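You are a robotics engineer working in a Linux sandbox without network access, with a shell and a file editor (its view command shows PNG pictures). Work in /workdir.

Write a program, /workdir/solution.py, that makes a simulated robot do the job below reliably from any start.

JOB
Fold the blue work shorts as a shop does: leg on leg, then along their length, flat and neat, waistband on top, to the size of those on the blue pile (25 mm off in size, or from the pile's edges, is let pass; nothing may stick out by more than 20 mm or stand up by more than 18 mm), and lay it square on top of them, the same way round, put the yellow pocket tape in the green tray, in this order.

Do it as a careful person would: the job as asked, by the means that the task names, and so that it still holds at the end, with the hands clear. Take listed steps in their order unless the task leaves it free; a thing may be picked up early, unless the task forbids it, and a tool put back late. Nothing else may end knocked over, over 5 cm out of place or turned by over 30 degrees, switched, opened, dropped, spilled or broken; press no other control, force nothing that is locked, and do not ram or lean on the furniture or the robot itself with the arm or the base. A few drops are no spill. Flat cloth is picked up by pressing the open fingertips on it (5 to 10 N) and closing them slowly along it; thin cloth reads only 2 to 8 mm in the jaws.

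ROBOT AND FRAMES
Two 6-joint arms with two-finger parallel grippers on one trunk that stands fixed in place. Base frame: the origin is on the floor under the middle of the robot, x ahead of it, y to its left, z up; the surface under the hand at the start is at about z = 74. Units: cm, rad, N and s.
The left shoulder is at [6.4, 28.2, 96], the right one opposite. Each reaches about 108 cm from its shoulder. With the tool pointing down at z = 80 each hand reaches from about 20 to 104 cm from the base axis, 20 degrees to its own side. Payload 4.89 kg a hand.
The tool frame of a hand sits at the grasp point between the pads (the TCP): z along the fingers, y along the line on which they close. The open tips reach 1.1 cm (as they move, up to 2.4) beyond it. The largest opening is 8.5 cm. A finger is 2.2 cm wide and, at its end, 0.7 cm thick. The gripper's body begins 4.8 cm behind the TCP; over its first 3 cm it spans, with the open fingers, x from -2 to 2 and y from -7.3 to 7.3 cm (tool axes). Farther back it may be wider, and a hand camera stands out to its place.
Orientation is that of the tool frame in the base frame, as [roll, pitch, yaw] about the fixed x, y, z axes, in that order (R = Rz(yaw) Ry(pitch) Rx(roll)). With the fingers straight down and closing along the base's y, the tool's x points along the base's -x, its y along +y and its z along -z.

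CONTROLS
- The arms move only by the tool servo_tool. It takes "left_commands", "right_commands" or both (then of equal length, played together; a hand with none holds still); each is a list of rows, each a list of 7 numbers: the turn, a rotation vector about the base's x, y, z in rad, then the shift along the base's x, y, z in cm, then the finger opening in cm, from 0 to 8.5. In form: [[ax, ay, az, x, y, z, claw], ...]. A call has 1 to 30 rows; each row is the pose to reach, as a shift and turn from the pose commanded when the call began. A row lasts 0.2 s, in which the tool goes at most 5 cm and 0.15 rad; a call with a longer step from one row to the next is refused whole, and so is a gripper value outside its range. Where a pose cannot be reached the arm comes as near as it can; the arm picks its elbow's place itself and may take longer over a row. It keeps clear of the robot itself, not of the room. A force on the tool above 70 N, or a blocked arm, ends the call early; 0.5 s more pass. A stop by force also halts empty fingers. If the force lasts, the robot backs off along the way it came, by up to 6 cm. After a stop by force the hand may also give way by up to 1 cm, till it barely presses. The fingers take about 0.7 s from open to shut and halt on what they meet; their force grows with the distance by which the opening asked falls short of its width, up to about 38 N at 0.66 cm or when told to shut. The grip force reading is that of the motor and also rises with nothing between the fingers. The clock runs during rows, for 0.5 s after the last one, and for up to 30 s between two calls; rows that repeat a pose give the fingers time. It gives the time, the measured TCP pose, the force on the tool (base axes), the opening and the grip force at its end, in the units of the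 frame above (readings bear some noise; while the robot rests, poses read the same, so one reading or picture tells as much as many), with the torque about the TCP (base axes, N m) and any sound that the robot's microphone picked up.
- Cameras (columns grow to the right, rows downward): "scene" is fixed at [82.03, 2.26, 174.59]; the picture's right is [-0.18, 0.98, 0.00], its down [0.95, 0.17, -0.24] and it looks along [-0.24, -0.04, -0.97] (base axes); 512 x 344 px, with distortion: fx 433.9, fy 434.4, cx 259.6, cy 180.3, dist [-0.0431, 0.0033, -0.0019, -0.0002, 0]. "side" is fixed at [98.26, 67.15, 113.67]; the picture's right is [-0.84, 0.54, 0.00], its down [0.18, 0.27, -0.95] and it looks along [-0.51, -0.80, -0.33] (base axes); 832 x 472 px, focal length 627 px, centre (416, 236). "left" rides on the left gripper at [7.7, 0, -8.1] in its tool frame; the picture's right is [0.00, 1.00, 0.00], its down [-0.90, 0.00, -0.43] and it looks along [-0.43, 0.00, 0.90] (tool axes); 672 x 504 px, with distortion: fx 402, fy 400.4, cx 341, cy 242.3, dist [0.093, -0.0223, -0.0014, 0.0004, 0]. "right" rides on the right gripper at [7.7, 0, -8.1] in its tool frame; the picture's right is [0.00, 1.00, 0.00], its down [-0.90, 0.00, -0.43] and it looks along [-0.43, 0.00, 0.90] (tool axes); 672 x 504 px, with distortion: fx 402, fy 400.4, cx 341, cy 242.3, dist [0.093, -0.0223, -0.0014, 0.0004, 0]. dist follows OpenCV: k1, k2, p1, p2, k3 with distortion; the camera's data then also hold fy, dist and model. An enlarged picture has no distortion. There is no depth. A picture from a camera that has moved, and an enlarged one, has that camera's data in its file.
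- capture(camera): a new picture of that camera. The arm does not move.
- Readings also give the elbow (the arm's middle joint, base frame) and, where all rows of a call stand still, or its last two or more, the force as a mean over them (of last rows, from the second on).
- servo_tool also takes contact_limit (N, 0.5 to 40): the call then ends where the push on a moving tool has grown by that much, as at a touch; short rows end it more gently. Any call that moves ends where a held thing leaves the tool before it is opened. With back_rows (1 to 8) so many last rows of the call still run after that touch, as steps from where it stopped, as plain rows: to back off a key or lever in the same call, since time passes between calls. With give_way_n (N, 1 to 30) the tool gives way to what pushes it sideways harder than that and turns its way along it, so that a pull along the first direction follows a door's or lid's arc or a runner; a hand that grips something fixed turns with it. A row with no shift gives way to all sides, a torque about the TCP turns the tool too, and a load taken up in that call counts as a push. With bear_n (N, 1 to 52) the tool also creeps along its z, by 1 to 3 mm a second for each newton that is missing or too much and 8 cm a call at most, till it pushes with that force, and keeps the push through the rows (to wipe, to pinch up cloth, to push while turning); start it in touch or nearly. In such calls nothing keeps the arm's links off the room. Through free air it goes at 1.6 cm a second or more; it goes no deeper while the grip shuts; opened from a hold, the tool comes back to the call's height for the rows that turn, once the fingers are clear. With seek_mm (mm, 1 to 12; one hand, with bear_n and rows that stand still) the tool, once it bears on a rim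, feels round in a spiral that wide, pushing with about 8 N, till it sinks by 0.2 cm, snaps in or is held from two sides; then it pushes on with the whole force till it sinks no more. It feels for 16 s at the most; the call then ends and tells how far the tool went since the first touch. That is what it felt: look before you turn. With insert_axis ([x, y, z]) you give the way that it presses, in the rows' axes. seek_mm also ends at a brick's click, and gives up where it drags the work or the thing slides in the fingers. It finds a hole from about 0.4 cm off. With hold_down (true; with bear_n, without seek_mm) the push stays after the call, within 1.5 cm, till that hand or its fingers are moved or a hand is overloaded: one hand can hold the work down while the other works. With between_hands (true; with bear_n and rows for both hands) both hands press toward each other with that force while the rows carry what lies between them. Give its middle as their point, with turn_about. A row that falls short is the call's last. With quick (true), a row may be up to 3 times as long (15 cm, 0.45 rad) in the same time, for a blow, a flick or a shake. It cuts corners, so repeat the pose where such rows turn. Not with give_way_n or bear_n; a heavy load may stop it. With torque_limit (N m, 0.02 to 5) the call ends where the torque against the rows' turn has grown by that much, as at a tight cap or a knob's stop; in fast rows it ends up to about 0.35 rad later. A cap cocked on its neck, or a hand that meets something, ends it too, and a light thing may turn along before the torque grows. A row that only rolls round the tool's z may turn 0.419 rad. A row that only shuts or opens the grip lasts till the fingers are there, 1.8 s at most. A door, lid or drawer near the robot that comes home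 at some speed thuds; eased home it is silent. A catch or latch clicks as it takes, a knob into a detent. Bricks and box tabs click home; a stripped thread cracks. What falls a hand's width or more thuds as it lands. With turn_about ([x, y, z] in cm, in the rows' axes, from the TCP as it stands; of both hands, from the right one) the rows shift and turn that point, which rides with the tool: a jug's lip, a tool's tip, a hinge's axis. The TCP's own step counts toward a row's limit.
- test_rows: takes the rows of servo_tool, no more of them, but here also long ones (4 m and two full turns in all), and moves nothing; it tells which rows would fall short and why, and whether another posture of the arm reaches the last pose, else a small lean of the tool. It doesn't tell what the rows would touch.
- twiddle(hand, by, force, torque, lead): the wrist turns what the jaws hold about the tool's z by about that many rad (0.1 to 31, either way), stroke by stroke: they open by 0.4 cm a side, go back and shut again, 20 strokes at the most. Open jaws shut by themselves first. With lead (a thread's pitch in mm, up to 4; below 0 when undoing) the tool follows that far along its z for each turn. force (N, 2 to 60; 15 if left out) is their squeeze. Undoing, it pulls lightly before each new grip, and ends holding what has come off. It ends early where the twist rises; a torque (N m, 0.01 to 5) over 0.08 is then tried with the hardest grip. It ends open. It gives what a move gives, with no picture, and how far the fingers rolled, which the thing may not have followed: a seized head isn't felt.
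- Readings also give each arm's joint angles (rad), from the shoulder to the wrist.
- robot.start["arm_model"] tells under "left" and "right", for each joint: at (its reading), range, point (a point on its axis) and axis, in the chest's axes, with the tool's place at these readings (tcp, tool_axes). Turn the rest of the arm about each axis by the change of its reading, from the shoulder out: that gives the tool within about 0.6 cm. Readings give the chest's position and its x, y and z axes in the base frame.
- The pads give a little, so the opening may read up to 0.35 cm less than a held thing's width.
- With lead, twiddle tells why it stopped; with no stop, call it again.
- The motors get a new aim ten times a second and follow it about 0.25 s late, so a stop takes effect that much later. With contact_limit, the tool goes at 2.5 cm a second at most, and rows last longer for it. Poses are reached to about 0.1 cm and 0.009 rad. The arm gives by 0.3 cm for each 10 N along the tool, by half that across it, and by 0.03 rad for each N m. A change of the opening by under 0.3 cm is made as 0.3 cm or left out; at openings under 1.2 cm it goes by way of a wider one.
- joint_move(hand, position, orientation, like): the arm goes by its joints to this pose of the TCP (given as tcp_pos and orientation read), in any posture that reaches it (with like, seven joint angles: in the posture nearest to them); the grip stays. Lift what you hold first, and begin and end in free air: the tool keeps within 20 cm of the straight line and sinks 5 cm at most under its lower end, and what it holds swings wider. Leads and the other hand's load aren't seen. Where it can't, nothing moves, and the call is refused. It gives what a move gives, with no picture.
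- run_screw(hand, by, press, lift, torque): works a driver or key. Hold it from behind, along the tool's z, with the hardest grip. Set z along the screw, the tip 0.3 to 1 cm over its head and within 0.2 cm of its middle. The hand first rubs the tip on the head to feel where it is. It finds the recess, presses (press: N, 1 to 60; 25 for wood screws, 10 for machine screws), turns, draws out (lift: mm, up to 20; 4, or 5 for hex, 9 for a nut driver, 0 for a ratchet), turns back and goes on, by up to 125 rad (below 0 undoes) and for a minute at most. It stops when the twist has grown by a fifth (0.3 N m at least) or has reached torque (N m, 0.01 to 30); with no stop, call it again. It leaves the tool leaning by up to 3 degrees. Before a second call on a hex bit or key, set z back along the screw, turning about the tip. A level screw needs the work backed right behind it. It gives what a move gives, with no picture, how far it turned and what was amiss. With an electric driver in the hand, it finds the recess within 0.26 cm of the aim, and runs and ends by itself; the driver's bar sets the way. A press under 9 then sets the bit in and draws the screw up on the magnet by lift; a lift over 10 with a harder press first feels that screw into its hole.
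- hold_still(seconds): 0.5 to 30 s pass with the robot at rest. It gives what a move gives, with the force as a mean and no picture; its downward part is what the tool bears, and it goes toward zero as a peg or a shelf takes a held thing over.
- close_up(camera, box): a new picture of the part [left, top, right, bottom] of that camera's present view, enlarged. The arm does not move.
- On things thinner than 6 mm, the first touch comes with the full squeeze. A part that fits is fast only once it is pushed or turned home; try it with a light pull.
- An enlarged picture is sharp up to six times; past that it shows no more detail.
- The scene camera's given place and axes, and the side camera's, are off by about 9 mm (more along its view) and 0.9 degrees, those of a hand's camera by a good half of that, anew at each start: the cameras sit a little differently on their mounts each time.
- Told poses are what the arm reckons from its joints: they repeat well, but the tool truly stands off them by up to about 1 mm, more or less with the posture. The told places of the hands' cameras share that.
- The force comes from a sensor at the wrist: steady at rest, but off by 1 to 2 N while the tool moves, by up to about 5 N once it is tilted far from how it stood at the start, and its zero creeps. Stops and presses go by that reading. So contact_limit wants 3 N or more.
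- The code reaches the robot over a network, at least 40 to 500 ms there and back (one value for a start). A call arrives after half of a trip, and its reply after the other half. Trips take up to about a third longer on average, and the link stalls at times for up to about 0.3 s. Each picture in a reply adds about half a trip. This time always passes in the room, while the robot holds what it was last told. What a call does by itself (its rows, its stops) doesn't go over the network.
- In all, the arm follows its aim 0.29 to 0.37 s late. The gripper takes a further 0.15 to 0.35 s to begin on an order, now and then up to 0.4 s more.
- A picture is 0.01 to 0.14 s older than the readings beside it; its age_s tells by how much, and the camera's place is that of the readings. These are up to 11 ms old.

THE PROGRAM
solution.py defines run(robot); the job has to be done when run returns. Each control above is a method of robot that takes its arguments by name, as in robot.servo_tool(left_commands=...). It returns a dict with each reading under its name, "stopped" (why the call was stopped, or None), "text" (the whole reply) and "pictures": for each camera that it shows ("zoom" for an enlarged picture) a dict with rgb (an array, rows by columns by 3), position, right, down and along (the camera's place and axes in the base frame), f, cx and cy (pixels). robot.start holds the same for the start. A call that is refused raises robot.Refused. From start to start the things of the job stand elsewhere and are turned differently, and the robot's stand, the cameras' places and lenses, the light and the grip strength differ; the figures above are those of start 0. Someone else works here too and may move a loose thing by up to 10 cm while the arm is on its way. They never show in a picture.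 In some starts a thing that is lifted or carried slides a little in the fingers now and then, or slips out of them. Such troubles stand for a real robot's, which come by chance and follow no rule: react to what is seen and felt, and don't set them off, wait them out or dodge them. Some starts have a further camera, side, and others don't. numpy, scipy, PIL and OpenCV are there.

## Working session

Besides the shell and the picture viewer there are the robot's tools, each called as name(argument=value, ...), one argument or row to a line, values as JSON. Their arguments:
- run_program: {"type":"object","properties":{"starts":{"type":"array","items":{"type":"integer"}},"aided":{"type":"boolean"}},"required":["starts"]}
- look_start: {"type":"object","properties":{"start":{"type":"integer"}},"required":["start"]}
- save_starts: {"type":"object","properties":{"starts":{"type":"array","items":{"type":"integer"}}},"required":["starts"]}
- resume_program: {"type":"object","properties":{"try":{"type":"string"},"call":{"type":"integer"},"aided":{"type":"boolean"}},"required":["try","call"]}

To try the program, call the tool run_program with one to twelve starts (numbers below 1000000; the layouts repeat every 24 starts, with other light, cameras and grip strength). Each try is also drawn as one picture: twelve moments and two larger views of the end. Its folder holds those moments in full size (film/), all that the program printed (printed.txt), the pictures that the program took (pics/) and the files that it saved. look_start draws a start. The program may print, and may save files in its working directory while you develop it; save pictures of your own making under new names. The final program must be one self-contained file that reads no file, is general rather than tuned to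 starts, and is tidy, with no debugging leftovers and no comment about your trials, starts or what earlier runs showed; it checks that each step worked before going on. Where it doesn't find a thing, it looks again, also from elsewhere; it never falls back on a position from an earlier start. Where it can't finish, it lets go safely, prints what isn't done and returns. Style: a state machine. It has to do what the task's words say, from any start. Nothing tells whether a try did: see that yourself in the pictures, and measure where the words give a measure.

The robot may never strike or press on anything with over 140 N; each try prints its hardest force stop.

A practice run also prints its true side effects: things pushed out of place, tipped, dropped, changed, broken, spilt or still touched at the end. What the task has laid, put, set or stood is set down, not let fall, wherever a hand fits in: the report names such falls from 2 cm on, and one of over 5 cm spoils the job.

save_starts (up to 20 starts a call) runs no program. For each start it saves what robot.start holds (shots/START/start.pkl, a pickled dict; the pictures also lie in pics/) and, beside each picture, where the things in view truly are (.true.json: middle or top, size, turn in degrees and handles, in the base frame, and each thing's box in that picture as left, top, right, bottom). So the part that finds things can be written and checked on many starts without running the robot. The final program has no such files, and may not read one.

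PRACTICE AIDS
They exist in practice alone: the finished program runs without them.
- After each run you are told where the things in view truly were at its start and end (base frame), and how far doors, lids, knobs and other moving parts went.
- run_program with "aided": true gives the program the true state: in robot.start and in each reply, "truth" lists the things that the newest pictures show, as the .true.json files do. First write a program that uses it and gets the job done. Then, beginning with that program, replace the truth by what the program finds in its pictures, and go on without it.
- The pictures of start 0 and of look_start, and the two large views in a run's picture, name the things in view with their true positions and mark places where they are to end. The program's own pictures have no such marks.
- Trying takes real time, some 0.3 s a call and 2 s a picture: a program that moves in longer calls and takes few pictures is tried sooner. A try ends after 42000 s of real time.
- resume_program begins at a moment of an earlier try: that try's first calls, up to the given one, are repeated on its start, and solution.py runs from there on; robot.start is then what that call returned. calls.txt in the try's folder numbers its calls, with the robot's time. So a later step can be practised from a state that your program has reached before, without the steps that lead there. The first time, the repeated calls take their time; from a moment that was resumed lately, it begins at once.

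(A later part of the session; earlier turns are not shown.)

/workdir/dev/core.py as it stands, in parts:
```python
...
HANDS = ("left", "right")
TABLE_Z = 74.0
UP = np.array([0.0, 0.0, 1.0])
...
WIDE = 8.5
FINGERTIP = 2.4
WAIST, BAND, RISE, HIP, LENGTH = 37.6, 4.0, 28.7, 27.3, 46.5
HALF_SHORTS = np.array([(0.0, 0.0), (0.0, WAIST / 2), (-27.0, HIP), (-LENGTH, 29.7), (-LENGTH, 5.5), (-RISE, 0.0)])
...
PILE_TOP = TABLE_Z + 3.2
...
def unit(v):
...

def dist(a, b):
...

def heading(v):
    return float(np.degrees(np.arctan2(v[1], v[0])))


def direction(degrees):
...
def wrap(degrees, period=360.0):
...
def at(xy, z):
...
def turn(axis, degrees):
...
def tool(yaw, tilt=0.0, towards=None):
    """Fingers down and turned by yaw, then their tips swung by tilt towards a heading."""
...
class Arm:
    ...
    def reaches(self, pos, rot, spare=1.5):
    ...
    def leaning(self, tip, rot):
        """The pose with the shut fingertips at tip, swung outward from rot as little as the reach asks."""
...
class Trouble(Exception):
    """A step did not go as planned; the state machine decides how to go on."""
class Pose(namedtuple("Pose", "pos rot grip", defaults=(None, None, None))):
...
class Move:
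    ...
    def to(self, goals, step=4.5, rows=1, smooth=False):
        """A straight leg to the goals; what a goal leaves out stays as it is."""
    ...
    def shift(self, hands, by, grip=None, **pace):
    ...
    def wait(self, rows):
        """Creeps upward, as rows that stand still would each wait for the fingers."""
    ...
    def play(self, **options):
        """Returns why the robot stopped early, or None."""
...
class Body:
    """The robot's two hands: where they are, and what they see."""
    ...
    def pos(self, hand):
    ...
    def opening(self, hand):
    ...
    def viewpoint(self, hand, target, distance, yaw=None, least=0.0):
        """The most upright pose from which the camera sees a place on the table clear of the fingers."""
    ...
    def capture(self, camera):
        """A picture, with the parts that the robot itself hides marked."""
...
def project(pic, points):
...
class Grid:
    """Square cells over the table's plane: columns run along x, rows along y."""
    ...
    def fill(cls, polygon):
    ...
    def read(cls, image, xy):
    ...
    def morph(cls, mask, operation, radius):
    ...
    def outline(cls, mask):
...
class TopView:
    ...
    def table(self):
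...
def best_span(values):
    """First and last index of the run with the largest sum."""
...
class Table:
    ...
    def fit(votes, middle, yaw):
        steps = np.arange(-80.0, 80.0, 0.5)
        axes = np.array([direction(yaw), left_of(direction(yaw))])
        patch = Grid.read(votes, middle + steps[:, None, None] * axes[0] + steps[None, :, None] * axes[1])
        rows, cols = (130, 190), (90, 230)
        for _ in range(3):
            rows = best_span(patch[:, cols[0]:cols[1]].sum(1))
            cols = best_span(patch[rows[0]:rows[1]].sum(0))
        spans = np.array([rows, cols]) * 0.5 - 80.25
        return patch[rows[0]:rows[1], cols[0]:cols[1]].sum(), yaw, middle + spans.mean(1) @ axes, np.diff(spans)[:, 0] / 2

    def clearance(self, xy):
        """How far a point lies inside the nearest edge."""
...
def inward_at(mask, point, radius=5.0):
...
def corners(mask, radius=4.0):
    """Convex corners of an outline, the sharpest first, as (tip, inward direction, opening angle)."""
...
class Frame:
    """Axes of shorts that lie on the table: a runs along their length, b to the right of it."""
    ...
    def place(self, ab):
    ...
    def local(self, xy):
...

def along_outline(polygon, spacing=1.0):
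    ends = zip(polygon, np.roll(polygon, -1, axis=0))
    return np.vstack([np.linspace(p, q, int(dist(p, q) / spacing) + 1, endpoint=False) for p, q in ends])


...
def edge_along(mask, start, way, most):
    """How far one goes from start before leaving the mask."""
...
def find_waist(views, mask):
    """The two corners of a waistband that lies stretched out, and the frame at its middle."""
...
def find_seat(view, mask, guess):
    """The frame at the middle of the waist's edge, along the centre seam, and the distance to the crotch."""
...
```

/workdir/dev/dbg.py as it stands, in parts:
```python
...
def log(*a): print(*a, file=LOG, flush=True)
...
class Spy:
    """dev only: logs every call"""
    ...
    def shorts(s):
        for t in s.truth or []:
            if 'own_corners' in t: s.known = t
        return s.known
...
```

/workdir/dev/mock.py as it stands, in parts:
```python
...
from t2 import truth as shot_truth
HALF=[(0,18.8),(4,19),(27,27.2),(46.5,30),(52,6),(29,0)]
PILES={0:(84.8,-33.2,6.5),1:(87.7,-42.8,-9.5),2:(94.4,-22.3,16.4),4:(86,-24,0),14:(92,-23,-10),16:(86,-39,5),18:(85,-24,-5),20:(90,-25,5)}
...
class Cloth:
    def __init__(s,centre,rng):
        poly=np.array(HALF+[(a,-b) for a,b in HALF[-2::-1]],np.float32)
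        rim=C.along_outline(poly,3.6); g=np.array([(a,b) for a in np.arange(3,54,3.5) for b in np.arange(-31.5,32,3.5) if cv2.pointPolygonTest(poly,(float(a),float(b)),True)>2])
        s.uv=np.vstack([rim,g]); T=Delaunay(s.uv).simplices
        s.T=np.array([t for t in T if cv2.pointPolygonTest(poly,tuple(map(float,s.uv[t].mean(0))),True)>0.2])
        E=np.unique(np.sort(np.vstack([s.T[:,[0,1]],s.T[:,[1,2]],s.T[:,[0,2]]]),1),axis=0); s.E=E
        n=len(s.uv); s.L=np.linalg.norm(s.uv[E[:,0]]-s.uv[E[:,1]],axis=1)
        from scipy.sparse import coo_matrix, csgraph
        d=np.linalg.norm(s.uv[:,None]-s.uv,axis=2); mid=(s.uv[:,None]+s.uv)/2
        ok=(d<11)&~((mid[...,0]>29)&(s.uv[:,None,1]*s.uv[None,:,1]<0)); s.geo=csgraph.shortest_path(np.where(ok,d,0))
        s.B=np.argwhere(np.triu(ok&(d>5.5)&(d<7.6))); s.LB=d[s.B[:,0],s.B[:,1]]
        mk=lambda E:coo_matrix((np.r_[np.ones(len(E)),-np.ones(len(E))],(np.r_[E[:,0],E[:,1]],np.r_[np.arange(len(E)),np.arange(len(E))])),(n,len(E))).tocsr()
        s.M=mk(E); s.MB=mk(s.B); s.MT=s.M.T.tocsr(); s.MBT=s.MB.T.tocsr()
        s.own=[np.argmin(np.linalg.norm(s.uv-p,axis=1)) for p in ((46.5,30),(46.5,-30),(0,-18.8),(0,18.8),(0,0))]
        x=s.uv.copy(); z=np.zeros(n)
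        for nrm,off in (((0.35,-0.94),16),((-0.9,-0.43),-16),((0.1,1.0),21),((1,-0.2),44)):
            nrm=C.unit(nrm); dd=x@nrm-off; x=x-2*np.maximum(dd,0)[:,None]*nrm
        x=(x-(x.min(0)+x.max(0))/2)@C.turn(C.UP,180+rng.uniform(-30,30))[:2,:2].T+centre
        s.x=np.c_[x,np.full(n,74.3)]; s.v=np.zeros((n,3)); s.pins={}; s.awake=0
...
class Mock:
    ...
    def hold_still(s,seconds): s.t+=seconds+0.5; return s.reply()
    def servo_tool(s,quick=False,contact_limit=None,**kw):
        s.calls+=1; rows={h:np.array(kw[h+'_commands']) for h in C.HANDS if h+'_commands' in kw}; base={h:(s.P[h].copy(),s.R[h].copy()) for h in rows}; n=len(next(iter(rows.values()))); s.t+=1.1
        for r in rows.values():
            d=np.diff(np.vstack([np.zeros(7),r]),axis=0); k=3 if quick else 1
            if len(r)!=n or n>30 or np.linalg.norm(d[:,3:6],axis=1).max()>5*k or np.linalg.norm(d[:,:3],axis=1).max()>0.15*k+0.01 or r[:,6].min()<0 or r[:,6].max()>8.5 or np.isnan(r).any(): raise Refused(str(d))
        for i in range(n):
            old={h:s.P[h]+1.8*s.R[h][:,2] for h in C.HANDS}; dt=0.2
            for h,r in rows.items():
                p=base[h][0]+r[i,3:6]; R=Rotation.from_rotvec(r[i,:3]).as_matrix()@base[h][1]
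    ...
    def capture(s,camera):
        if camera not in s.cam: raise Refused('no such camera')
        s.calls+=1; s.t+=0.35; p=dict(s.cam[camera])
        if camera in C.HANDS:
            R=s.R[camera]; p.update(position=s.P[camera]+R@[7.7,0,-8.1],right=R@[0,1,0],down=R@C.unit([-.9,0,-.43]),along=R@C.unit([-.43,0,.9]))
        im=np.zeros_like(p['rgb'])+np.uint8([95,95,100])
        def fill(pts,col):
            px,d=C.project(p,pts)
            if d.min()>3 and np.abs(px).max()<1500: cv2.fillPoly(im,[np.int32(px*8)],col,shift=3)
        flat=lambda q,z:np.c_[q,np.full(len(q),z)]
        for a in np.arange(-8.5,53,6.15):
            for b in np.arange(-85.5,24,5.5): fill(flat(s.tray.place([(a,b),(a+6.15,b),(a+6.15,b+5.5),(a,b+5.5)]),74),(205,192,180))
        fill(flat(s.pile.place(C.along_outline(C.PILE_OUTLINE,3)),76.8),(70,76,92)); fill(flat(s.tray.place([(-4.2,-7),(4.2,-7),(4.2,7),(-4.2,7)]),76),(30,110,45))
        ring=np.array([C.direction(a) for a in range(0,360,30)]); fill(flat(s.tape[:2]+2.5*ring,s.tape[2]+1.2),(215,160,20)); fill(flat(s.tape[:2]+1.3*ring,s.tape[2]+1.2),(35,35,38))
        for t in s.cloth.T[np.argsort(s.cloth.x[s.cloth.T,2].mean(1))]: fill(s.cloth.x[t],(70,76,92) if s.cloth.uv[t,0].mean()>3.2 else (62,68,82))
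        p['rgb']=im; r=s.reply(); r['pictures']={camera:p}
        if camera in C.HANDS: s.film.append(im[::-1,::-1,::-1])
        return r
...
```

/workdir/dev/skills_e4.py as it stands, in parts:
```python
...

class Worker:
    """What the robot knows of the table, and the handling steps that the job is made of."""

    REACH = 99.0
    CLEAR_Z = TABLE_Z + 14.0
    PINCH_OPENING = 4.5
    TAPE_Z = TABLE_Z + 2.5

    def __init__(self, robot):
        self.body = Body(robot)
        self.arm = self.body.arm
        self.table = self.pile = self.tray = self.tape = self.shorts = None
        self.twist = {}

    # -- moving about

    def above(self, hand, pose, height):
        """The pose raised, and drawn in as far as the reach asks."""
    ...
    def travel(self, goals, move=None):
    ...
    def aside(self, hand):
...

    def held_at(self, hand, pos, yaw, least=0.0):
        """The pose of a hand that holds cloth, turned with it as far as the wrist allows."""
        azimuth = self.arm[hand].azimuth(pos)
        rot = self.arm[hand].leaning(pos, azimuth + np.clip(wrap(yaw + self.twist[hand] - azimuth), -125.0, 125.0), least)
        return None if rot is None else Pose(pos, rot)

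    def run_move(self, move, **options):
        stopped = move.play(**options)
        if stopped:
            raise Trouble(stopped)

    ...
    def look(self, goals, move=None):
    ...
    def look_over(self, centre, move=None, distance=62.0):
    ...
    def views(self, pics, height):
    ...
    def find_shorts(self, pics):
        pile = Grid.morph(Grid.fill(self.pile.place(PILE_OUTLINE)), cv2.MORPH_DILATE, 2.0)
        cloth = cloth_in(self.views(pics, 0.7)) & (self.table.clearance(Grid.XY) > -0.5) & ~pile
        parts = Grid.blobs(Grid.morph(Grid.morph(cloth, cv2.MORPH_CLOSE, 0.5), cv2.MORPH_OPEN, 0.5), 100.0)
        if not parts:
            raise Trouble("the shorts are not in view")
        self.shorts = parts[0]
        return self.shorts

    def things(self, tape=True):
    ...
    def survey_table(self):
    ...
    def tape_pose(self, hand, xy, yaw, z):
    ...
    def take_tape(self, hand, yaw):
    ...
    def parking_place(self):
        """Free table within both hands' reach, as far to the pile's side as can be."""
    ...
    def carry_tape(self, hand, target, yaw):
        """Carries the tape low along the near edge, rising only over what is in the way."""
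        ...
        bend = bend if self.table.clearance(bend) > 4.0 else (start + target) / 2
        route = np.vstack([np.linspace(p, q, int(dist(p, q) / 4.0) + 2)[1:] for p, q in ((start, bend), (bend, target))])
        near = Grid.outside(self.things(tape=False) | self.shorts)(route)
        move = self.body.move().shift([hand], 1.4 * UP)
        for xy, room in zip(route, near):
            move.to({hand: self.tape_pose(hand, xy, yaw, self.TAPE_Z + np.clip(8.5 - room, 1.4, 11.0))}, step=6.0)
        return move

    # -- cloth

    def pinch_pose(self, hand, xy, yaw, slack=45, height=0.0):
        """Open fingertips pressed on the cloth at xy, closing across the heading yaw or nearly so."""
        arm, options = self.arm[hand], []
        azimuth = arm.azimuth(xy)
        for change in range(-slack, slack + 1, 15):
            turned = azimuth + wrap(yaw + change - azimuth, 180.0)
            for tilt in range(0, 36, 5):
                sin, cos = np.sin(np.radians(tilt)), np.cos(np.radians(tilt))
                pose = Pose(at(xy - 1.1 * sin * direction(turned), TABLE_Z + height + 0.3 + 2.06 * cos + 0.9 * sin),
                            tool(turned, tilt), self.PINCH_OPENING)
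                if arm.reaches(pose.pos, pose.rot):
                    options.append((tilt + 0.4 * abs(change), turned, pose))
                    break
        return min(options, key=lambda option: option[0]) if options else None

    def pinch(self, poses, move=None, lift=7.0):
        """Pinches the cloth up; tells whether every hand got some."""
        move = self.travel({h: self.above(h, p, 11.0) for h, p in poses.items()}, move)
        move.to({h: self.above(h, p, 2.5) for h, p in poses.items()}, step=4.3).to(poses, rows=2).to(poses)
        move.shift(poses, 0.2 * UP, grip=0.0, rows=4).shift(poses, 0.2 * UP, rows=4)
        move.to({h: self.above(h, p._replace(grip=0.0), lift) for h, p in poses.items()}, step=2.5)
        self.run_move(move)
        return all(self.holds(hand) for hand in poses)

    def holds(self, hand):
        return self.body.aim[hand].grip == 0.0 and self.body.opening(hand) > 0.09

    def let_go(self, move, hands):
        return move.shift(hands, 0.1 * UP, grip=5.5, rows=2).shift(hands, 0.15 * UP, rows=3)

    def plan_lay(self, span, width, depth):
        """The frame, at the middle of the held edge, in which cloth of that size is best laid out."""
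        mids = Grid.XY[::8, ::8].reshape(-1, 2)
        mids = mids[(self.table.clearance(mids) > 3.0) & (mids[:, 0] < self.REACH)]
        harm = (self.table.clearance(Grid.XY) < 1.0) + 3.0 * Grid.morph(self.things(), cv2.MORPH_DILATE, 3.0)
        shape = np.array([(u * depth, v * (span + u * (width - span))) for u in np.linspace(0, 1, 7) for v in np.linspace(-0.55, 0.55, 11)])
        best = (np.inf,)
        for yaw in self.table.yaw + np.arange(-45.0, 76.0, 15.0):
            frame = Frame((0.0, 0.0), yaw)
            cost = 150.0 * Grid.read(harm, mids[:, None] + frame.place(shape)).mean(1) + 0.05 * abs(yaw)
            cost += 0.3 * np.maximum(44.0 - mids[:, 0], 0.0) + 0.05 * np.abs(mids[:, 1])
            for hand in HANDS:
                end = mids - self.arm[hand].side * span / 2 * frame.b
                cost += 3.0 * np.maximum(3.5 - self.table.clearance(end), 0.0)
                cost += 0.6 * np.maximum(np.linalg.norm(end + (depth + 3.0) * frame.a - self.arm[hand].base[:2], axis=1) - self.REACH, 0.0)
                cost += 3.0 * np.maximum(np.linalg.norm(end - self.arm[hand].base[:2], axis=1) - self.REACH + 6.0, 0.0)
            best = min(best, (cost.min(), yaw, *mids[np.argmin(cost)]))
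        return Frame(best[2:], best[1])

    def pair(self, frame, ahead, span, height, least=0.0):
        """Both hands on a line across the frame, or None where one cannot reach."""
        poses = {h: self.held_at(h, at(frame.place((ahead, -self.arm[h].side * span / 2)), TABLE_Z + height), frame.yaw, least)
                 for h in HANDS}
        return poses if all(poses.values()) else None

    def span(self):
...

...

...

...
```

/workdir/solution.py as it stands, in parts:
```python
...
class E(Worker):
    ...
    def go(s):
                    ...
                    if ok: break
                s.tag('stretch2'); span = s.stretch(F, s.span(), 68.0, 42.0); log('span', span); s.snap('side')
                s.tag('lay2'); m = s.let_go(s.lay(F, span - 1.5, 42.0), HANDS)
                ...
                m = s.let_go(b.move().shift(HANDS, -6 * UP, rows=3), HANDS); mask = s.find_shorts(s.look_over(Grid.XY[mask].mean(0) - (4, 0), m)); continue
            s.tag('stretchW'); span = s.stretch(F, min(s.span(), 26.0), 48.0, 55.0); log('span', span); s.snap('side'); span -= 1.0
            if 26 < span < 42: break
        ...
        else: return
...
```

```bash
cd /workdir/dev && python3 - <<'EOF'
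s=open('skills_e4.py').read()
head=s[:s.index('    # -- cloth')]
old=head[head.index('    def held_at('):head.index('    def run_move(')]
head=head.replace(old,'')
head=head.replace('''class Worker:''','''Pinch = namedtuple("Pinch", "cost yaw pose")


class Worker:''')
head=head.replace('''        self.shorts = parts[0]
        return self.shorts
''','''        self.shorts = parts[0]
        return self.shorts
''')
new='''    # -- cloth

    def pinch_at(self, hand, xy, yaw, slack=0, height=0.0, opening=PINCH_OPENING, flip=False):
        """Open fingertips pressed on the cloth at xy, closing across the heading yaw or nearly so."""
        arm, options = self.arm[hand], []
        azimuth = arm.azimuth(xy)
        for change in range(-slack, slack + 1, 15):
            turned = azimuth + wrap(yaw + change - azimuth, 180.0)
            own = turned + (180.0 if flip else 0.0)
            for tilt in range(0, 41, 5):
                sin, cos = np.sin(np.radians(tilt)), np.cos(np.radians(tilt))
                reach = FINGERTIP - 0.017 * opening ** 2
                pose = Pose(at(xy - (reach - 1.0) * sin * direction(turned), TABLE_Z + height + 0.3 + reach * cos + 0.9 * sin),
                            tool(own, tilt, turned), opening)
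                if arm.reaches(pose.pos, pose.rot):
                    options.append(Pinch(tilt + 0.4 * abs(change), own, pose))
                    break
        return min(options, key=lambda option: option.cost) if options else None

    def pinch(self, pinches, move=None, lift=7.0, ease=0.0):
        """Pinches the cloth up; tells whether every hand got some."""
        poses = {h: p.pose for h, p in pinches.items()}
        move = self.travel({h: self.above(h, p, 11.0) for h, p in poses.items()}, move)
        move.to({h: self.above(h, p, 2.5) for h, p in poses.items()}, step=4.3).to(poses, rows=2).to(poses)
        move.shift(poses, 0.2 * UP, grip=0.0, rows=4).shift(poses, 0.2 * UP, rows=4)
        middle = np.mean([p.pos for p in poses.values()], axis=0)
        move.to({h: self.above(h, Pose(p.pos + ease * unit(middle - p.pos), p.rot, 0.0), lift) for h, p in poses.items()}, step=2.5)
        self.run_move(move)
        self.note_twist(pinches)
        return all(self.holds(hand) for hand in poses)

    def note_twist(self, pinches):
        line = heading(self.tips()["left"] - self.tips()["right"])
        self.twist.update({h: p.yaw - line for h, p in pinches.items()})

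    def tips(self):
        return {h: Pose(self.body.pos(h), self.body.rot(h)).tip for h in HANDS}

    def span(self):
        return dist(*self.tips().values())

    def holds(self, hand):
        return self.body.aim[hand].grip == 0.0 and self.body.opening(hand) > 0.09

    def check_holds(self):
        if not all(self.holds(hand) for hand in HANDS):
            raise Trouble("the cloth slipped out")

    def let_go(self, move, hands, opening=5.5):
        """Opens, rising by as much as a slanted hand's lower finger sinks."""
        move.to({h: Pose(move.end(h).pos + (0.1 + opening / 2 * abs(move.end(h).rot[2, 1])) * UP, None, opening) for h in hands}, rows=2)
        return move.shift(hands, 0.15 * UP, rows=3)

    def held_at(self, hand, tip, yaw, tilt=0.0, towards=None):
        """The pose of a hand that holds cloth, turned with it as far as the wrist allows."""
        azimuth = self.arm[hand].azimuth(tip)
        yaw = azimuth + np.clip(wrap(yaw - azimuth), -145.0, 145.0)
        return self.arm[hand].leaning(tip, tool(yaw, tilt, azimuth if towards is None else towards))

    def pair(self, tips, tilt=0.0, towards=None):
        """Both hands holding cloth with their fingertips there, or None where one cannot reach."""
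        line = heading(tips["left"] - tips["right"])
        poses = {h: self.held_at(h, tips[h], line + self.twist[h], tilt, towards) for h in HANDS}
        return poses if all(poses.values()) else None

    def abreast(self, frame, ahead, span, height):
        return {h: at(frame.place((ahead, -self.arm[h].side * span / 2)), TABLE_Z + height) for h in HANDS}

    def carry(self, move, goals, step=5.0):
        """Takes both hands to the goals with an easy start and stop, keeping the cloth between them taut."""
        starts = {h: move.end(h) for h in HANDS}
        spins = {h: Rotation.from_matrix(goals[h].rot @ starts[h].rot.T).as_rotvec() for h in HANDS}
        middles = [(p["left"].tip + p["right"].tip) / 2 for p in (starts, goals)]
        lines = [p["left"].tip - p["right"].tip for p in (starts, goals)]
        rows = max(max(dist(starts[h].tip, goals[h].tip) / step, np.linalg.norm(spins[h]) / (0.035 * step)) for h in HANDS)
        for s in np.linspace(0.0, 1.0, int(1.5 * rows) + 3)[1:-1]:
            s = s * s * (3 - 2 * s)
            half = unit(mix(*lines, s)) * mix(*np.linalg.norm(lines, axis=1), s) / 2
            poses = {h: self.arm[h].leaning(mix(*middles, s) + self.arm[h].side * half,
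                                            Rotation.from_rotvec(s * spins[h]).as_matrix() @ starts[h].rot) for h in HANDS}
            if all(poses.values()):
                move.to(poses, step=12.0)
        return move.to(goals, step=12.0)

    def drape_path(self, ends, drag, depth, run, tilt=0.0, towards=None, hover=2.0):
        """Poses that lay hanging cloth down by drawing it along the heading drag, till the fingertips are at ends."""
        way = at(direction(drag), 0.0)
        lead = {h: ends[h] @ way - min(end @ way for end in ends.values()) for h in HANDS}
        most, path = max(lead.values()), []
        for left in np.linspace(1.0, 0.0, int(np.hypot(depth + most, run + most) / 4.6) + 2):
            rise = {h: max(left * (depth + most) - most + lead[h], 0.0) for h in HANDS}
            path.append(self.pair({h: ends[h] + (rise[h] + hover) * UP - (rise[h] + left * (run - depth)) * way for h in HANDS}, tilt, towards))
        return path + [self.pair(ends, tilt, towards)]

    def longest_drape(self, ends, drag, depth, run, **manner):
        """The path with the longest run that the arms can make."""
        for run in np.arange(run, 0.0, -2.0):
            path = self.drape_path(ends, drag, depth, run, **manner)
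            if all(path) and all(pose.tip[0] > self.NEAREST for pose in path[0].values()) and self.body.gap(path[0]) > -1.0:
                return path, run
        raise Trouble("the arms cannot lay the cloth there")

    def follow(self, move, path):
        for poses in path:
            move.to(poses, step=7.0)
        return move

    def best_frame(self, yaws, lies, sweeps, reaches, liking):
        """The frame in which the cloth stays on the table, passes clear of things and is within reach."""
        origins = Grid.XY[::8, ::8].reshape(-1, 2)
        origins = origins[(self.table.clearance(origins) > 2.0) & (origins[:, 0] < 106.0)]
        off, things = self.table.clearance(Grid.XY) < 1.0, Grid.morph(self.things(), cv2.MORPH_DILATE, 2.5)
        best = (np.inf,)
        for yaw in yaws:
            frame = Frame((0.0, 0.0), yaw)
            cost = liking(origins, yaw) + 400.0 * Grid.read(things, origins[:, None] + frame.place(sweeps)).mean(1)
            for points, weight in lies:
                cost += weight * Grid.read(off, origins[:, None] + frame.place(points)).mean(1)
            for hand, point, limit in reaches:
                over = np.linalg.norm(origins + frame.place(point) - self.arm[hand].base[:2], axis=1) - limit
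                cost += 0.25 * np.maximum(over + 10.0, 0.0) + 3.0 * np.maximum(over, 0.0)
            best = min(best, (cost.min(), yaw, *origins[np.argmin(cost)]))
        return Frame(best[2:], best[1]), best[0]

    def plan_lay(self, span, width, depth):
        """The frame, at the middle of the held edge, in which cloth of that size is best laid out."""
        mids = Grid.XY[::8, ::8].reshape(-1, 2)
        mids = mids[(self.table.clearance(mids) > 3.0) & (mids[:, 0] < self.REACH)]
        harm = (self.table.clearance(Grid.XY) < 1.0) + 3.0 * Grid.morph(self.things(), cv2.MORPH_DILATE, 3.0)
        shape = np.array([(u * depth, v * (span + u * (width - span))) for u in np.linspace(0, 1, 7) for v in np.linspace(-0.55, 0.55, 11)])
        best = (np.inf,)
        for yaw in self.table.yaw + np.arange(-45.0, 76.0, 15.0):
            frame = Frame((0.0, 0.0), yaw)
            cost = 150.0 * Grid.read(harm, mids[:, None] + frame.place(shape)).mean(1) + 0.05 * abs(yaw)
            cost += 0.3 * np.maximum(44.0 - mids[:, 0], 0.0) + 0.05 * np.abs(mids[:, 1])
            for hand in HANDS:
                end = mids - self.arm[hand].side * span / 2 * frame.b
                cost += 3.0 * np.maximum(3.5 - self.table.clearance(end), 0.0)
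                cost += 0.6 * np.maximum(np.linalg.norm(end + (depth + 3.0) * frame.a - self.arm[hand].base[:2], axis=1) - self.REACH, 0.0)
                cost += 3.0 * np.maximum(np.linalg.norm(end - self.arm[hand].base[:2], axis=1) - self.REACH + 6.0, 0.0)
            best = min(best, (cost.min(), yaw, *mids[np.argmin(cost)]))
        return Frame(best[2:], best[1])

    def farthest(self, frame, span, height, most):
        return next((ahead for ahead in np.arange(most, -20.0, -1.0) if self.pair(self.abreast(frame, ahead + 2.0, span, height))), 0.0)

    def tighten(self, most):
        """Draws the hands apart till the cloth is taut; returns the span."""
        tips = self.tips()
        half = unit(tips["left"] - tips["right"]) * (most - self.span()) / 2
        self.body.move().to({h: Pose(self.body.pos(h) + self.arm[h].side * half) for h in HANDS}, step=1.0).play(contact_limit=4.0)
        self.check_holds()
        return self.span()

    def lay(self, frame, span, height):
        """Swings the hanging cloth out and draws it back onto the table."""
        far = self.farthest(frame, span, height, height + 5.0)
        move = self.body.move().to(self.pair(self.abreast(frame, far, span, height), 25.0), step=7.5)
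        move.to(self.pair(self.abreast(frame, 3.0, span, 3.1)), step=5.5)
        return move.to(self.pair(self.abreast(frame, 0.0, span, 0.7)), rows=2)
'''
head=head.replace('''    TAPE_Z = TABLE_Z + 2.5
''','''    TAPE_Z = TABLE_Z + 2.5
    NEAREST = 34.0
''')
open('skills.py','w').write(head+new)
s=open('core.py').read()
s=s.replace('''def heading(v):''','''def mix(a, b, share):
    return a + share * (b - a)


def heading(v):''')
s=s.replace('''def along_outline(''','''def patch(a_range, b_range, count=8):
    return np.array([(a, b) for a in np.linspace(*a_range, count) for b in np.linspace(*b_range, count)])


def along_outline(''')
s=s.replace("        patch = Grid.read(votes, middle","        cut = Grid.read(votes, middle").replace("best_span(patch[:, cols[0]:cols[1]].sum(1))","best_span(cut[:, cols[0]:cols[1]].sum(1))").replace("best_span(patch[rows[0]:rows[1]].sum(0))","best_span(cut[rows[0]:rows[1]].sum(0))").replace("return patch[rows[0]:rows[1], cols[0]:cols[1]].sum()","return cut[rows[0]:rows[1], cols[0]:cols[1]].sum()")
open('core.py','w').write(s)
EOF
cat > e5.py <<'EOF'

# heap x -> W grip, theta, press, final tilt, KM opening
VARIANTS = {76.5: ('bis', 32, 'pos', 45, 4.5), 74.2: ('cross', 32, 'bear', 0, 4.5), 81.3: ('bis', 42, 'bear', 45, 4.5),
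            78.3: ('cross', 20, 'pos', 25, 3.5), 79.1: ('bis', 32, 'bear', 55, 6.0), 60.2: ('cross', 42, 'pos', 45, 4.5)}
class E(Worker):
    def tag(s, t): s.spy.tag = t; log('==', t)
    def snap(s, *cams):
        for c in cams:
            try: s.body.capture(c)
            except s.spy.Refused: pass
    def own(s): return np.array(s.spy.shorts()['own_corners'], float)
    def see(s, pics): s.V = s.views(pics, 0.7); return s.find_shorts(pics)
    def two(s, pair, inset, slack, yaws=None):
        options = []
        for cs in (pair, pair[::-1]):
            got = {h: s.pinch_at(h, c[0] + inset * c[1], heading(c[1]), slack) for h, c in zip(HANDS, cs)}
            if all(got.values()):
                gap = s.body.gap({h: g.pose for h, g in got.items()})
                if gap > -1: options.append((sum(g.cost for g in got.values()) + 10 * max(6 - gap, 0) + 0.3 * abs(wrap(heading(cs[0][0] - cs[1][0]) - 90)), got))
        return min(options, key=lambda o: o[0]) if options else None
    def firm_pinch(s, pinches, how, lift):
        b = s.body; poses = {h: p.pose for h, p in pinches.items()}; log('gap', b.gap(poses), {h: (p.cost, round(p.yaw)) for h, p in pinches.items()})
        m = s.travel({h: s.above(h, p, 11.0) for h, p in poses.items()})
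        m.to({h: s.above(h, p, 2.5) for h, p in poses.items()}, step=4.3).to({h: s.above(h, p, 0.3 if how == 'bear' else 0.0) for h, p in poses.items()}, rows=2)
        s.run_move(m)
        if how == 'bear':
            m = b.move().to({h: Pose() for h in poses}, rows=3).to({h: Pose(grip=0.0) for h in poses}, rows=6).to({h: Pose() for h in poses}, rows=2); log(m.play(bear_n=7.0)); log(b.state['text'][:700])
        else: s.run_move(b.move().shift(poses, 0.2 * UP, grip=0.0, rows=5).shift(poses, 0.2 * UP, rows=4))
        s.snap('left', 'right'); s.note_twist(pinches)
        return b.move().shift(HANDS, lift * UP, step=2.5)
    def go(s):
        b = s.body; k = s.spy.shorts()['centre'][0]
        wgrip, theta, press, ftilt, kmopen = VARIANTS.get(round(k, 1), getattr(s.spy.r, 'variant', None) or VARIANTS[76.5]); theta, ftilt, kmopen = float(theta), float(ftilt), float(kmopen)
        log(wgrip, theta, press, ftilt, kmopen); print(wgrip, theta, press, ftilt, kmopen)
        s.tag('survey'); s.find_shorts(s.survey_table()); log('pile', s.pile.origin, s.pile.yaw, 'tray', s.tray, 'tape', s.tape)
        s.tag('tape'); spot = s.parking_place(); yaw = s.table.yaw; log('spot', spot)
        s.take_tape('left', yaw)
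        m = s.carry_tape('left', spot, yaw).to({'left': s.tape_pose('left', spot, yaw, s.TAPE_Z + 0.05)}, rows=2).wait(1)
        m.shift(['left'], 0.1 * UP, grip=7.0).wait(3); s.tape = spot
        s.tag('heap'); mask = s.find_shorts(s.look({'left': b.viewpoint('left', Grid.XY[s.shorts].mean(0) - (2, 0), 52.0), 'right': s.aside('right')}, m)[:1])
        tip, inw, _ = min(corners(mask, 5.0), key=lambda c: c[2] + 3 * c[0] @ s.table.inward)
        p = s.pinch_at('left', tip + 3.0 * inw, heading(inw), 45)
        s.tag('pinch1'); ok = s.pinch({'left': p}); log(tip, inw, 'ok', ok)
        F = s.plan_lay(56.0, 48.0, 38.0); log('lay2', F.origin, F.yaw)
        m = b.move().to({'left': s.held_at('left', at(p.pose.pos, 107.6), p.yaw)}, step=6.0)
        m.to({'left': s.held_at('left', at(F.place((16.0, 22.0)), TABLE_Z + 61.8), p.yaw)}, step=6.0).wait(2)
        s.tag('tail'); end = F.place((16.0, -25.0))
        m.to({'left': s.held_at('left', at(end, TABLE_Z + 24.6), F.yaw)}, step=5.0)
        pic, = s.look({'right': b.viewpoint('right', F.place((16.0, 10.0)), 48.0)}, m)
        mask = s.find_shorts([pic]); line = Grid.outline(mask); line = line[(line - end) @ F.b > 8.0]
        tip = line[np.argmax(np.linalg.norm(line - end, axis=1))]; inw = inward_at(mask, tip)
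        for depth in (3.0, 5.0):
            p = s.pinch_at('right', tip + depth * inw, heading(inw), 45)
            s.tag('pinch2'); ok = s.pinch({'right': p}); log(tip, inw, 'ok', ok); log(b.state['text'][:900])
            if ok: break
        s.twist = {'left': -90.0, 'right': p.yaw - F.yaw - 90.0}
        for attempt in range(4):
            s.tag('stretch2'); H = 39.8 if not attempt else 46.0
            s.run_move(b.move().to(s.pair(s.abreast(F, s.farthest(F, 68.0, H, H + 5.0) - 22.0, min(s.span(), 56.0), H), 25.0), step=6.0))
            span = s.tighten(70.0); log('span', span)
            s.tag('lay2'); m = s.let_go(s.lay(F, span - 1.5, H), HANDS); held = [m.end(h).tip[:2] for h in HANDS]
            mask = s.see(s.look_over(F.place((14.0, 0.0)), m)); r = find_waist(s.V, mask); log('waist', r[0], r[2:])
            if r[0] > 1.2: break
            own = s.own(); cs = corners(mask, 3.0); ws = [min(cs, key=lambda c: dist(c[0], w[:2])) for w in own[2:]]; log('ws', ws)
            if max(dist(c[0], w[:2]) for c, w in zip(ws, own[2:])) < 3.5 and dist(ws[0][0], ws[1][0]) > 19:
                ws.sort(key=lambda c: -c[0][1]); r = (1, (*ws, Frame((ws[0][0] + ws[1][0]) / 2, heading(ws[0][0] - ws[1][0]) - 90.0))); log('W by truth'); break
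            if attempt == 3: return
            options = []
            for i, c in enumerate(cs):
                for d in cs[:i]:
                    if all(min(dist(e[0], q) for q in held) < 7 for e in (c, d)) or dist(c[0], d[0]) < 25: continue
                    o = s.two([c, d], 3.0, 30)
                    if o: options.append((dist(c[0], d[0]) - 0.08 * (c[2] + d[2]) - 0.05 * o[0], o[1], c, d))
            o = max(options, key=lambda o: o[0]); s.tag('pinchX'); log(o[0], o[2:], 'ok', s.pinch(o[1], ease=1.0))
        left, right, W = r[1]; log('W', left, right)
        if wgrip == 'bis': got = {h: s.pinch_at(h, c[0] + 3.0 * c[1], heading(c[1]), 30) for h, c in zip(HANDS, (left, right))}
        else: got = {h: s.pinch_at(h, c[0] - 3.2 * W.a + 2.2 * s.arm[h].side * W.b, W.yaw + 90.0, 30) for h, c in zip(HANDS, (left, right))}
        s.tag('pinchW'); log('ok', s.pinch(got, ease=1.3), s.twist)
        F, cost = s.best_frame(np.arange(-60.0, 21.0, 5.0), [(patch((-33, 1), (-22, 22)), 200.0), (patch((-45, -33), (-22, 22)), 6.0)], patch((-70, 1), (-25, 25), 14),
                               [('left', (0, -16), 101), ('right', (0, 16), 101), ('right', (0, 0), 100)], lambda o, yaw: 0.04 * abs(yaw + 10) + 0.15 * np.maximum(80 - o[:, 0], 0))
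        log('lay3', F.origin, F.yaw, cost)
        s.tag('stretchW'); path, run = s.longest_drape(s.abreast(F, 0.0, min(s.span(), 28.0), 0.7), F.yaw, 46.0, 64.0); log('run', run)
        m = b.move().shift(HANDS, 9.0 * UP); s.run_move(s.carry(m, path[0], 6.0)); span = s.tighten(40.0); log('span', span); s.snap('side')
        s.tag('lay3'); path, run = s.longest_drape(s.abreast(F, 0.0, span - 0.8, 0.7), F.yaw, 46.0, run)
        m = s.let_go(s.follow(b.move(), path), HANDS); mask = s.see(s.look_over(F.place((-22.0, 0.0)), m, 56.0)); s.snap('side')
        guess = Frame(F.place((2.5, 0.0)), F.yaw); seats = [find_seat(v, mask, guess) for v in s.V]; log('seats', [q and (q[0].origin, q[0].yaw, q[1:]) for q in seats]); seats = [q for q in seats if q]
        r = find_waist(s.V, mask); log('waist', r[0], r[2:], r[1] and r[1][2].origin)
        S = Frame(np.mean([q[0].origin for q in seats], 0), np.mean([q[0].yaw for q in seats])) if seats else guess
        rise = np.mean([q[1] for q in seats]) if seats else RISE; rise = rise if 25 < rise < 30 else RISE
        cb = S.local(r[1][2].origin)[1] if r[0] > 1.1 else S.local(guess.origin)[1] / 2; log('rise', rise, 'cb', cb)
        s.tag('pinchCK'); got = {'right': s.pinch_at('right', S.place((-2.6, cb)), S.yaw), 'left': s.pinch_at('left', S.place((2.4 - rise, 0.0)), S.yaw)}
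        m = s.firm_pinch(got, press, 8.0); span = s.span() + 0.3; log('span', span, s.twist)
        cloth = Frame((0, 0), theta - 90.0); K = np.array([-2.6 - span, 2.0]); loc = lambda ab: Frame((0, 0), 0).local(cloth.place(np.asarray(ab, float) - K))
        shape = loc(along_outline(HALF_SHORTS, 3.0)); band = loc(patch((-32, -22), (0, 29), 6))
        G, cost = s.best_frame(np.arange(-45.0, 31.0, 5.0), [(band, 300.0), (shape, 60.0)], np.vstack([shape, shape - (15, 0), shape - (30, 0)]),
                               [('left', (0, 0), 100), ('right', loc((-2.6, 2.0)), 101), ('right', loc((-27, 25)), 96)], lambda o, yaw: 0.04 * abs(yaw - 10) + 0.15 * np.maximum(74 - o[:, 0], 0))
        log('lay4', G.origin, G.yaw, cost); ends = {'left': at(G.origin, TABLE_Z + 1.0), 'right': at(G.place(loc((-2.6, 2.0))), TABLE_Z + 1.0)}
        path, run = s.longest_drape(ends, G.yaw, 34.0, 50.0); log('run', run, 'gaps', [round(b.gap(p)) for p in path])
        s.tag('hangCK'); s.run_move(s.carry(m.shift(HANDS, 14.0 * UP), path[0], 5.0)); s.snap('side', 'scene')
        D = Frame((0, 0), G.yaw + theta - 90.0); D = Frame(G.origin - D.place(K), D.yaw)
        s.tag('lay4'); m = s.let_go(s.follow(b.move(), path[1:]), HANDS, 4.0); mask = s.see(s.look_over(D.place((-23.0, 14.0)), m, 52.0)); s.snap('side')
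        for _ in range(2):
            aa = np.arange(-26.0, -3.9, 2.0); bb = [10.0 - edge_along(mask, D.place((a, 10.0)), -D.b, 16.0) for a in aa]; slope, off = np.polyfit(aa, bb, 1); log('side', np.array(bb))
            D = Frame(D.place((0.0, off)), D.yaw - np.degrees(np.arctan(slope)))
        ee = [edge_along(mask, D.place((-10.0, v)), D.a, 18.0) - 10.0 for v in (2, 3, 4, 5, 8, 12, 16)]; D = Frame(D.place((np.clip(np.median(ee[:3]), -2, 2), 0.0)), D.yaw)
        width = 10.0 + edge_along(mask, D.place((-27.6, 10.0)), D.b, 25.0); log('doubled', D.origin, D.yaw, 'waist edge', np.array(ee), 'width', width)
        s.tag('pinchKM'); b0, b1 = 2.8, width - 2.8
        got = {'left': s.pinch_at('left', D.place((-27.6, b0)), D.yaw + 90.0, 0, 0.3, kmopen), 'right': s.pinch_at('right', D.place((-27.6, b1)), D.yaw + 90.0, 0, 0.3, kmopen)}
        m = s.firm_pinch(got, press, 8.0); span = s.span(); P = s.pile; log('span', span, s.twist)
        ends = {'left': at(P.place((2.0, b0)), PILE_TOP + 1.3), 'right': at(P.place((2.0, b0 + span)), PILE_TOP + 1.3)}
        path, run = s.longest_drape(ends, P.yaw + 180.0, 25.0, 30.0, tilt=ftilt, towards=P.yaw, hover=1.0); log('run', run, 'gaps', [round(b.gap(p)) for p in path])
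        s.tag('hangKM'); m.shift(HANDS, 22.0 * UP, step=4.0); s.run_move(s.carry(m, path[0], 4.0).wait(2)); s.snap('side', 'scene')
        s.tag('onpile'); s.run_move(s.follow(b.move(), path[1:])); s.snap('side', 'left', 'right')
        s.tag('release'); m = b.move().to({h: Pose(b.pos(h) + 0.05 * UP, None, 2.6 if ftilt > 30 else 4.0) for h in HANDS}, rows=2).wait(3)
        m.to({h: Pose(m.end(h).pos - 5.0 * m.end(h).rot[:, 2]) for h in HANDS}, step=2.5)
        s.look({'right': b.viewpoint('right', P.place((13.0, 15.0)), 44.0), 'left': gaze(at(P.place((-6.0, -34.0)), TABLE_Z + 22.0), at(P.place((12.0, 10.0)), PILE_TOP))}, m); s.snap('side', 'scene')
        print('end', s.spy.shorts(), 'pile', P.origin, P.yaw); log(s.spy.truth)
        s.tag('pat'); m = s.travel({'left': s.aside('left')})
        for v in (4.0, 23.0):
            pose = s.held_at('right', at(P.place((1.5, v)), PILE_TOP + 1.3), P.yaw + 90.0)._replace(grip=0.0)
            s.run_move(s.travel({'right': s.above('right', pose, 6.0)}, m).to({'right': pose}, step=2.0).wait(2)); m = b.move()
        s.look({'right': b.viewpoint('right', P.place((13.0, 15.0)), 44.0)}); s.snap('side'); print('patted', s.spy.shorts())
def gaze(eye, target):
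    sight = unit(target - eye); y = unit(np.cross(UP, sight)); z = turn(y, 15.5) @ sight
    rot = np.column_stack([np.cross(y, z), y, z]); return Pose(eye - rot @ Body.CAMERA, rot, WIDE)
def run(robot):
    spy = Spy(robot); e = E(spy); e.spy = spy
    try: e.go()
    except Exception: log(traceback.format_exc()); print(traceback.format_exc()[-600:]); e.snap('scene', 'side', 'left', 'right')
EOF
python3 - <<'EOF'
s=open('/workdir/dev/mock.py').read()
s=s.replace("HALF=[(0,18.8),(4,19),(27,27.2),(46.5,30),(52,6),(29,0)]","HALF=[(0,18.8),(4,19),(27,27.2),(46.5,29.7),(46.5,5.5),(28.7,0)]")
s=s.replace("def servo_tool(s,quick=False,contact_limit=None,**kw):","def servo_tool(s,quick=False,contact_limit=None,bear_n=None,**kw):")
# seams in the render
s=s.replace("""        for t in s.cloth.T[np.argsort(s.cloth.x[s.cloth.T,2].mean(1))]: fill(s.cloth.x[t],(70,76,92) if s.cloth.uv[t,0].mean()>3.2 else (62,68,82))
""","""        for t in s.cloth.T[np.argsort(s.cloth.x[s.cloth.T,2].mean(1))]: fill(s.cloth.x[t],(70,76,92))
        for idx,w in s.cloth.lines:
            px,d=C.project(p,(s.cloth.x[idx]*w[...,None]).sum(1))
            if d.min()>3 and np.abs(px).max()<1500: cv2.polylines(im,[np.int32(px*8)],False,(52,57,70),2,cv2.LINE_AA,3)
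""")
s=s.replace("        x=s.uv.copy(); z=np.zeros(n)\n","""        D=Delaunay(s.uv); s.lines=[]
        for q in (np.linspace((4,-18.5),(4,18.5),20),np.linspace((4,0),(28.3,0),14)):
            k=D.find_simplex(q); w=np.einsum('nij,nj->ni',D.transform[k,:2],q-D.transform[k,2]); s.lines.append((D.simplices[k],np.c_[w,1-w.sum(1)]))
        x=s.uv.copy(); z=np.zeros(n)
""")
open('/workdir/dev/mock.py','w').write(s)
EOF
cat core.py skills.py dbg.py e5.py > ../solution.py && python3 mock.py 3,15,13,12,17,21 && tail -60 /tmp/mock/3/log.txt | grep -v own | cut -c1-200
```

```text
bis 32.0 pos 45.0 4.5
end {'name': 'blue work shorts', 'centre': [0, 0, 0], 'own_corners': [[84.5, -43.5, 77.5], [89.8, -40.1, 77.5], [86.2, -44.3, 77.5], [80.7, -34.6, 77.5]], 'neck': [86.2, -27.2, 77.6], 'top_z': np.float64(81.1), 'lies_open': 0} pile [ 72.  -18.7] 0.0741425194506462
patted {'name': 'blue work shorts', 'centre': [0, 0, 0], 'own_corners': [[84.5, -43.5, 77.5], [89.2, -40.0, 77.5], [86.1, -44.1, 77.5], [80.4, -34.8, 77.5]], 'neck': [84.8, -27.0, 77.5], 'top_z': np.float64(81.0), 'lies_open': 0}
start 3 t 157 warnings 63 ['call 33 row 14 overstretch 2.7', 'call 43 row 1 gap -6.1', 'call 46 row 4 gap -6.1', 'call 54 row 3 gap -0.9', 'call 55 row 7 gap -0.9', 'call 58 row 10 gap -0.8']
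bis 32.0 pos 45.0 4.5
end {'name': 'blue work shorts', 'centre': [0, 0, 0], 'own_corners': [[90.3, -20.7, 77.5], [78.3, -46.4, 76.9], [86.2, -39.4, 77.5], [90.7, -18.2, 77.5]], 'neck': [87.8, -22.3, 77.5], 'top_z': np.float64(82.0), 'lies_open': 0} pile [ 68.1 -15.3] 1.0479375590999496
patted {'name': 'blue work shorts', 'centre': [0, 0, 0], 'own_corners': [[83.6, -24.7, 77.5], [79.2, -44.7, 74.3], [85.8, -39.5, 77.5], [84.5, -23.5, 77.5]], 'neck': [83.7, -22.5, 77.5], 'top_z': np.float64(82.1), 'lies_open': 0}
start 15 t 137 warnings 57 ['call 34 row 3 gap -3.7', 'call 35 row 5 gap -6.9', 'call 38 row 7 gap -6.9', 'call 46 row 6 gap -0.6', 'call 50 row 0 gap -0.6', 'call 50 row 11 gap -0.5']
bis 32.0 pos 45.0 4.5
end {'name': 'blue work shorts', 'centre': [0, 0, 0], 'own_corners': [[86.3, -45.3, 77.5], [76.5, -45.1, 77.5], [78.4, -34.4, 77.5], [85.7, -41.3, 77.5]], 'neck': [90.0, -21.6, 77.5], 'top_z': np.float64(81.9), 'lies_open': 0} pile [ 73.5 -17.8] -7.885249030284626
patted {'name': 'blue work shorts', 'centre': [0, 0, 0], 'own_corners': [[87.6, -45.4, 77.5], [76.5, -45.3, 77.5], [77.1, -34.8, 77.5], [84.6, -40.5, 77.5]], 'neck': [80.4, -29.2, 77.5], 'top_z': np.float64(83.3), 'lies_open': 0}
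start 13 t 134 warnings 58 ['call 25 row 13 overstretch 3.4', 'call 35 row 1 gap -0.2', 'call 38 row 3 gap -0.2', 'call 45 row 7 gap -1.7', 'call 49 row 1 gap -1.7', 'call 49 row 12 gap -1.2']
bis 32.0 pos 45.0 4.5
end {'name': 'blue work shorts', 'centre': [0, 0, 0], 'own_corners': [[77.5, -47.1, 77.5], [80.0, -47.1, 77.5], [74.3, -42.8, 77.5], [79.6, -41.3, 77.5]], 'neck': [82.0, -27.5, 77.5], 'top_z': np.float64(80.9), 'lies_open': 0} pile [ 73.9 -17.8] -17.874393075552348
patted {'name': 'blue work shorts', 'centre': [0, 0, 0], 'own_corners': [[78.4, -47.6, 77.5], [80.3, -45.8, 77.5], [74.3, -42.8, 77.5], [80.3, -41.5, 77.5]], 'neck': [82.1, -27.6, 77.5], 'top_z': np.float64(81.1), 'lies_open': 0}
start 12 t 151 warnings 73 ['call 32 row 13 overstretch 4.7', 'call 40 row 3 gap -2.3', 'call 41 row 8 gap -5.9', 'call 44 row 12 gap -3.2', 'call 52 row 6 gap -1.4', 'call 55 row 11 gap -1.1']
bis 32.0 pos 45.0 4.5
Traceback (most recent call last):
  File "/workdir/solution.py", line 1017, in run
    try: e.go()
         ~~~~^^
  File "/workdir/solution.py", line 981, in go
    m = s.firm_pinch(got, press, 8.0); span = s.span() + 0.3; log('span', span, s.twist)
  File "/workdir/solution.py", line 911, in firm_pinch
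    b = s.body; poses = {h: p.pose for h, p in pinches.items()}; log('gap', b.gap(poses), {h: (p.cost, round(p.yaw)) for h, p in pinches.items()})
                            ^^^^^^
AttributeError: 'NoneType' object has no attribute 'pose'

start 17 t 74 warnings 11 ['call 25 row 13 overstretch 4.6', 'call 25 row 15 overstretch 4.6', 'call 25 row 17 overstretch 4.6', 'call 25 row 19 overstretch 2.9', 'call 26 row 16 gap -0.5', 'call 29 row 0 gap -0.9']
bis 32.0 pos 45.0 4.5
end {'name': 'blue work shorts', 'centre': [0, 0, 0], 'own_corners': [[66.4, -46.0, 77.6], [61.8, -51.3, 74.4], [80.4, -32.0, 77.6], [74.9, -25.6, 77.5]], 'neck': [76.0, -21.1, 77.5], 'top_z': np.float64(81.8), 'lies_open': 0} pile [ 55.5 -19.2] 0.9268475970040697
patted {'name': 'blue work shorts', 'centre': [0, 0, 0], 'own_corners': [[68.3, -46.5, 77.5], [62.4, -47.5, 77.5], [77.0, -33.0, 77.5], [74.0, -26.1, 77.5]], 'neck': [70.7, -23.0, 77.5], 'top_z': np.float64(82.3), 'lies_open': 0}
start 21 t 134 warnings 15 ['call 25 row 13 overstretch 2.6', 'call 25 row 16 overstretch 2.6', 'call 37 row 6 right unreachable [81. 11. 95.]', 'call 56 row 6 right unreachable [ 53. -46.  84.]', 'call 56 row 9 right unreachable [ 41. -45.  88.]']
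  #45 capture right pinchCK
span 24.69845321217392 {'left': np.float64(-182.39357738781462), 'right': np.float64(-182.39357738781462)}
lay4 [81. 16.] -10.0 0.866854223297689
run 44.0 gaps [3, 3, 3, 3, 3, 3, 3, 3, 3, 3, 3, 3, 3, 3, 3, 4, 5, 7, 7]
== hangCK
  #46 rows 29 wall 4 t 109.8  L [ 37.7  23.6 113.4] F[0 0 0] o0.48 R [ 34.    3.  126.5] F[0 0 0] o0.48
  #47 capture side hangCK
  #48 capture scene hangCK
== lay4
  #49 rows 30 wall 4 t 117.6  L [ 73.8  22.8 116.4] F[0 0 0] o8.50 R [ 71.1  -9.2 116.4] F[0 0 0] o8.50
  #50 rows 1 wall 4 t 118.9  L [ 73.8  22.8 116.4] F[0 0 0] o8.50 R [ 71.1  -9.2 116.5] F[0 0 0] o8.50
  #51 capture left lay4
  #52 capture right lay4
  #53 capture side lay4
side [1.5 2.1 2.6 3.1 3.7 3.7 3.4 3.1 2.8 2.6 2.3 1.8]
side [-1.2 -0.6 -0.1  0.4  1.   1.   0.7  0.4  0.1 -0.2 -0.5 -1. ]
doubled [89.9 -8. ] -68.03005006593484 waist edge [-1.3 -1.7 -1.8 -1.9 -3.1 -3.7 -7.4] width 26.7
== pinchKM
gap -0.8877637375187089 {'left': (0.0, 22), 'right': (0.0, 22)}
  #54 rows 8 wall 4 t 122.6  L [77.  16.5 76.7] F[0 0 0] o4.50 R [57.4  8.6 76.7] F[0 0 0] o4.50
  #55 rows 9 wall 4 t 125.5  L [77.  16.5 77.1] F[0 0 0] o0.96 R [57.4  8.6 77.1] F[0 0 0] o0.96
  #56 capture left pinchKM
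  #57 capture right pinchKM
span 21.099917517810777 {'left': np.float64(-0.00010487190838048832), 'right': np.float64(-0.00010487190838404103)}
run 16.0 gaps [5, 4, 3, 3, 3, 3, 3, 3, 3]
== hangKM
  #58 rows 30 wall 5 t 133.3  L [ 86.9 -17.8 105.6] F[0 0 0] o0.96 R [ 86.  -39.2 106.3] F[0 0 0] o0.96
  #59 rows 6 wall 5 t 135.6  L [ 87.8 -21.2 105.5] F[0 0 0] o0.96 R [ 88.3 -42.6 106.3] F[0 0 0] o0.96
  #60 capture side hangKM
  #61 capture scene hangKM
== onpile
  #62 rows 9 wall 5 t 139.2  L [ 72.3 -21.5  80.2] F[0 0 0] o0.96 R [ 72.3 -42.6  80.2] F[0 0 0] o0.96
  #63 capture side onpile
  #64 capture left onpile
  #65 capture right onpile
== release
  #66 rows 18 wall 5 t 145.0  L [70.2  5.  97.3] F[0 0 0] o8.50 R [ 83.  -33.6 108.5] F[0 0 0] o8.50
  #67 capture right release
  #68 capture left release
  #69 capture side release
  #70 capture scene release
== pat
  #71 rows 17 wall 5 t 150.9  L [ 44.   46.  116.1] F[0 0 0] o8.50 R [ 73.5 -22.7  81. ] F[0 0 0] o0.96
  #72 rows 9 wall 5 t 153.8  R [ 73.5 -41.7  81. ] F[0 0 0] o0.96
  #73 rows 9 wall 5 t 156.7  R [ 83.  -33.6 108.5] F[0 0 0] o8.50
  #74 capture right pat
  #75 capture side pat
```

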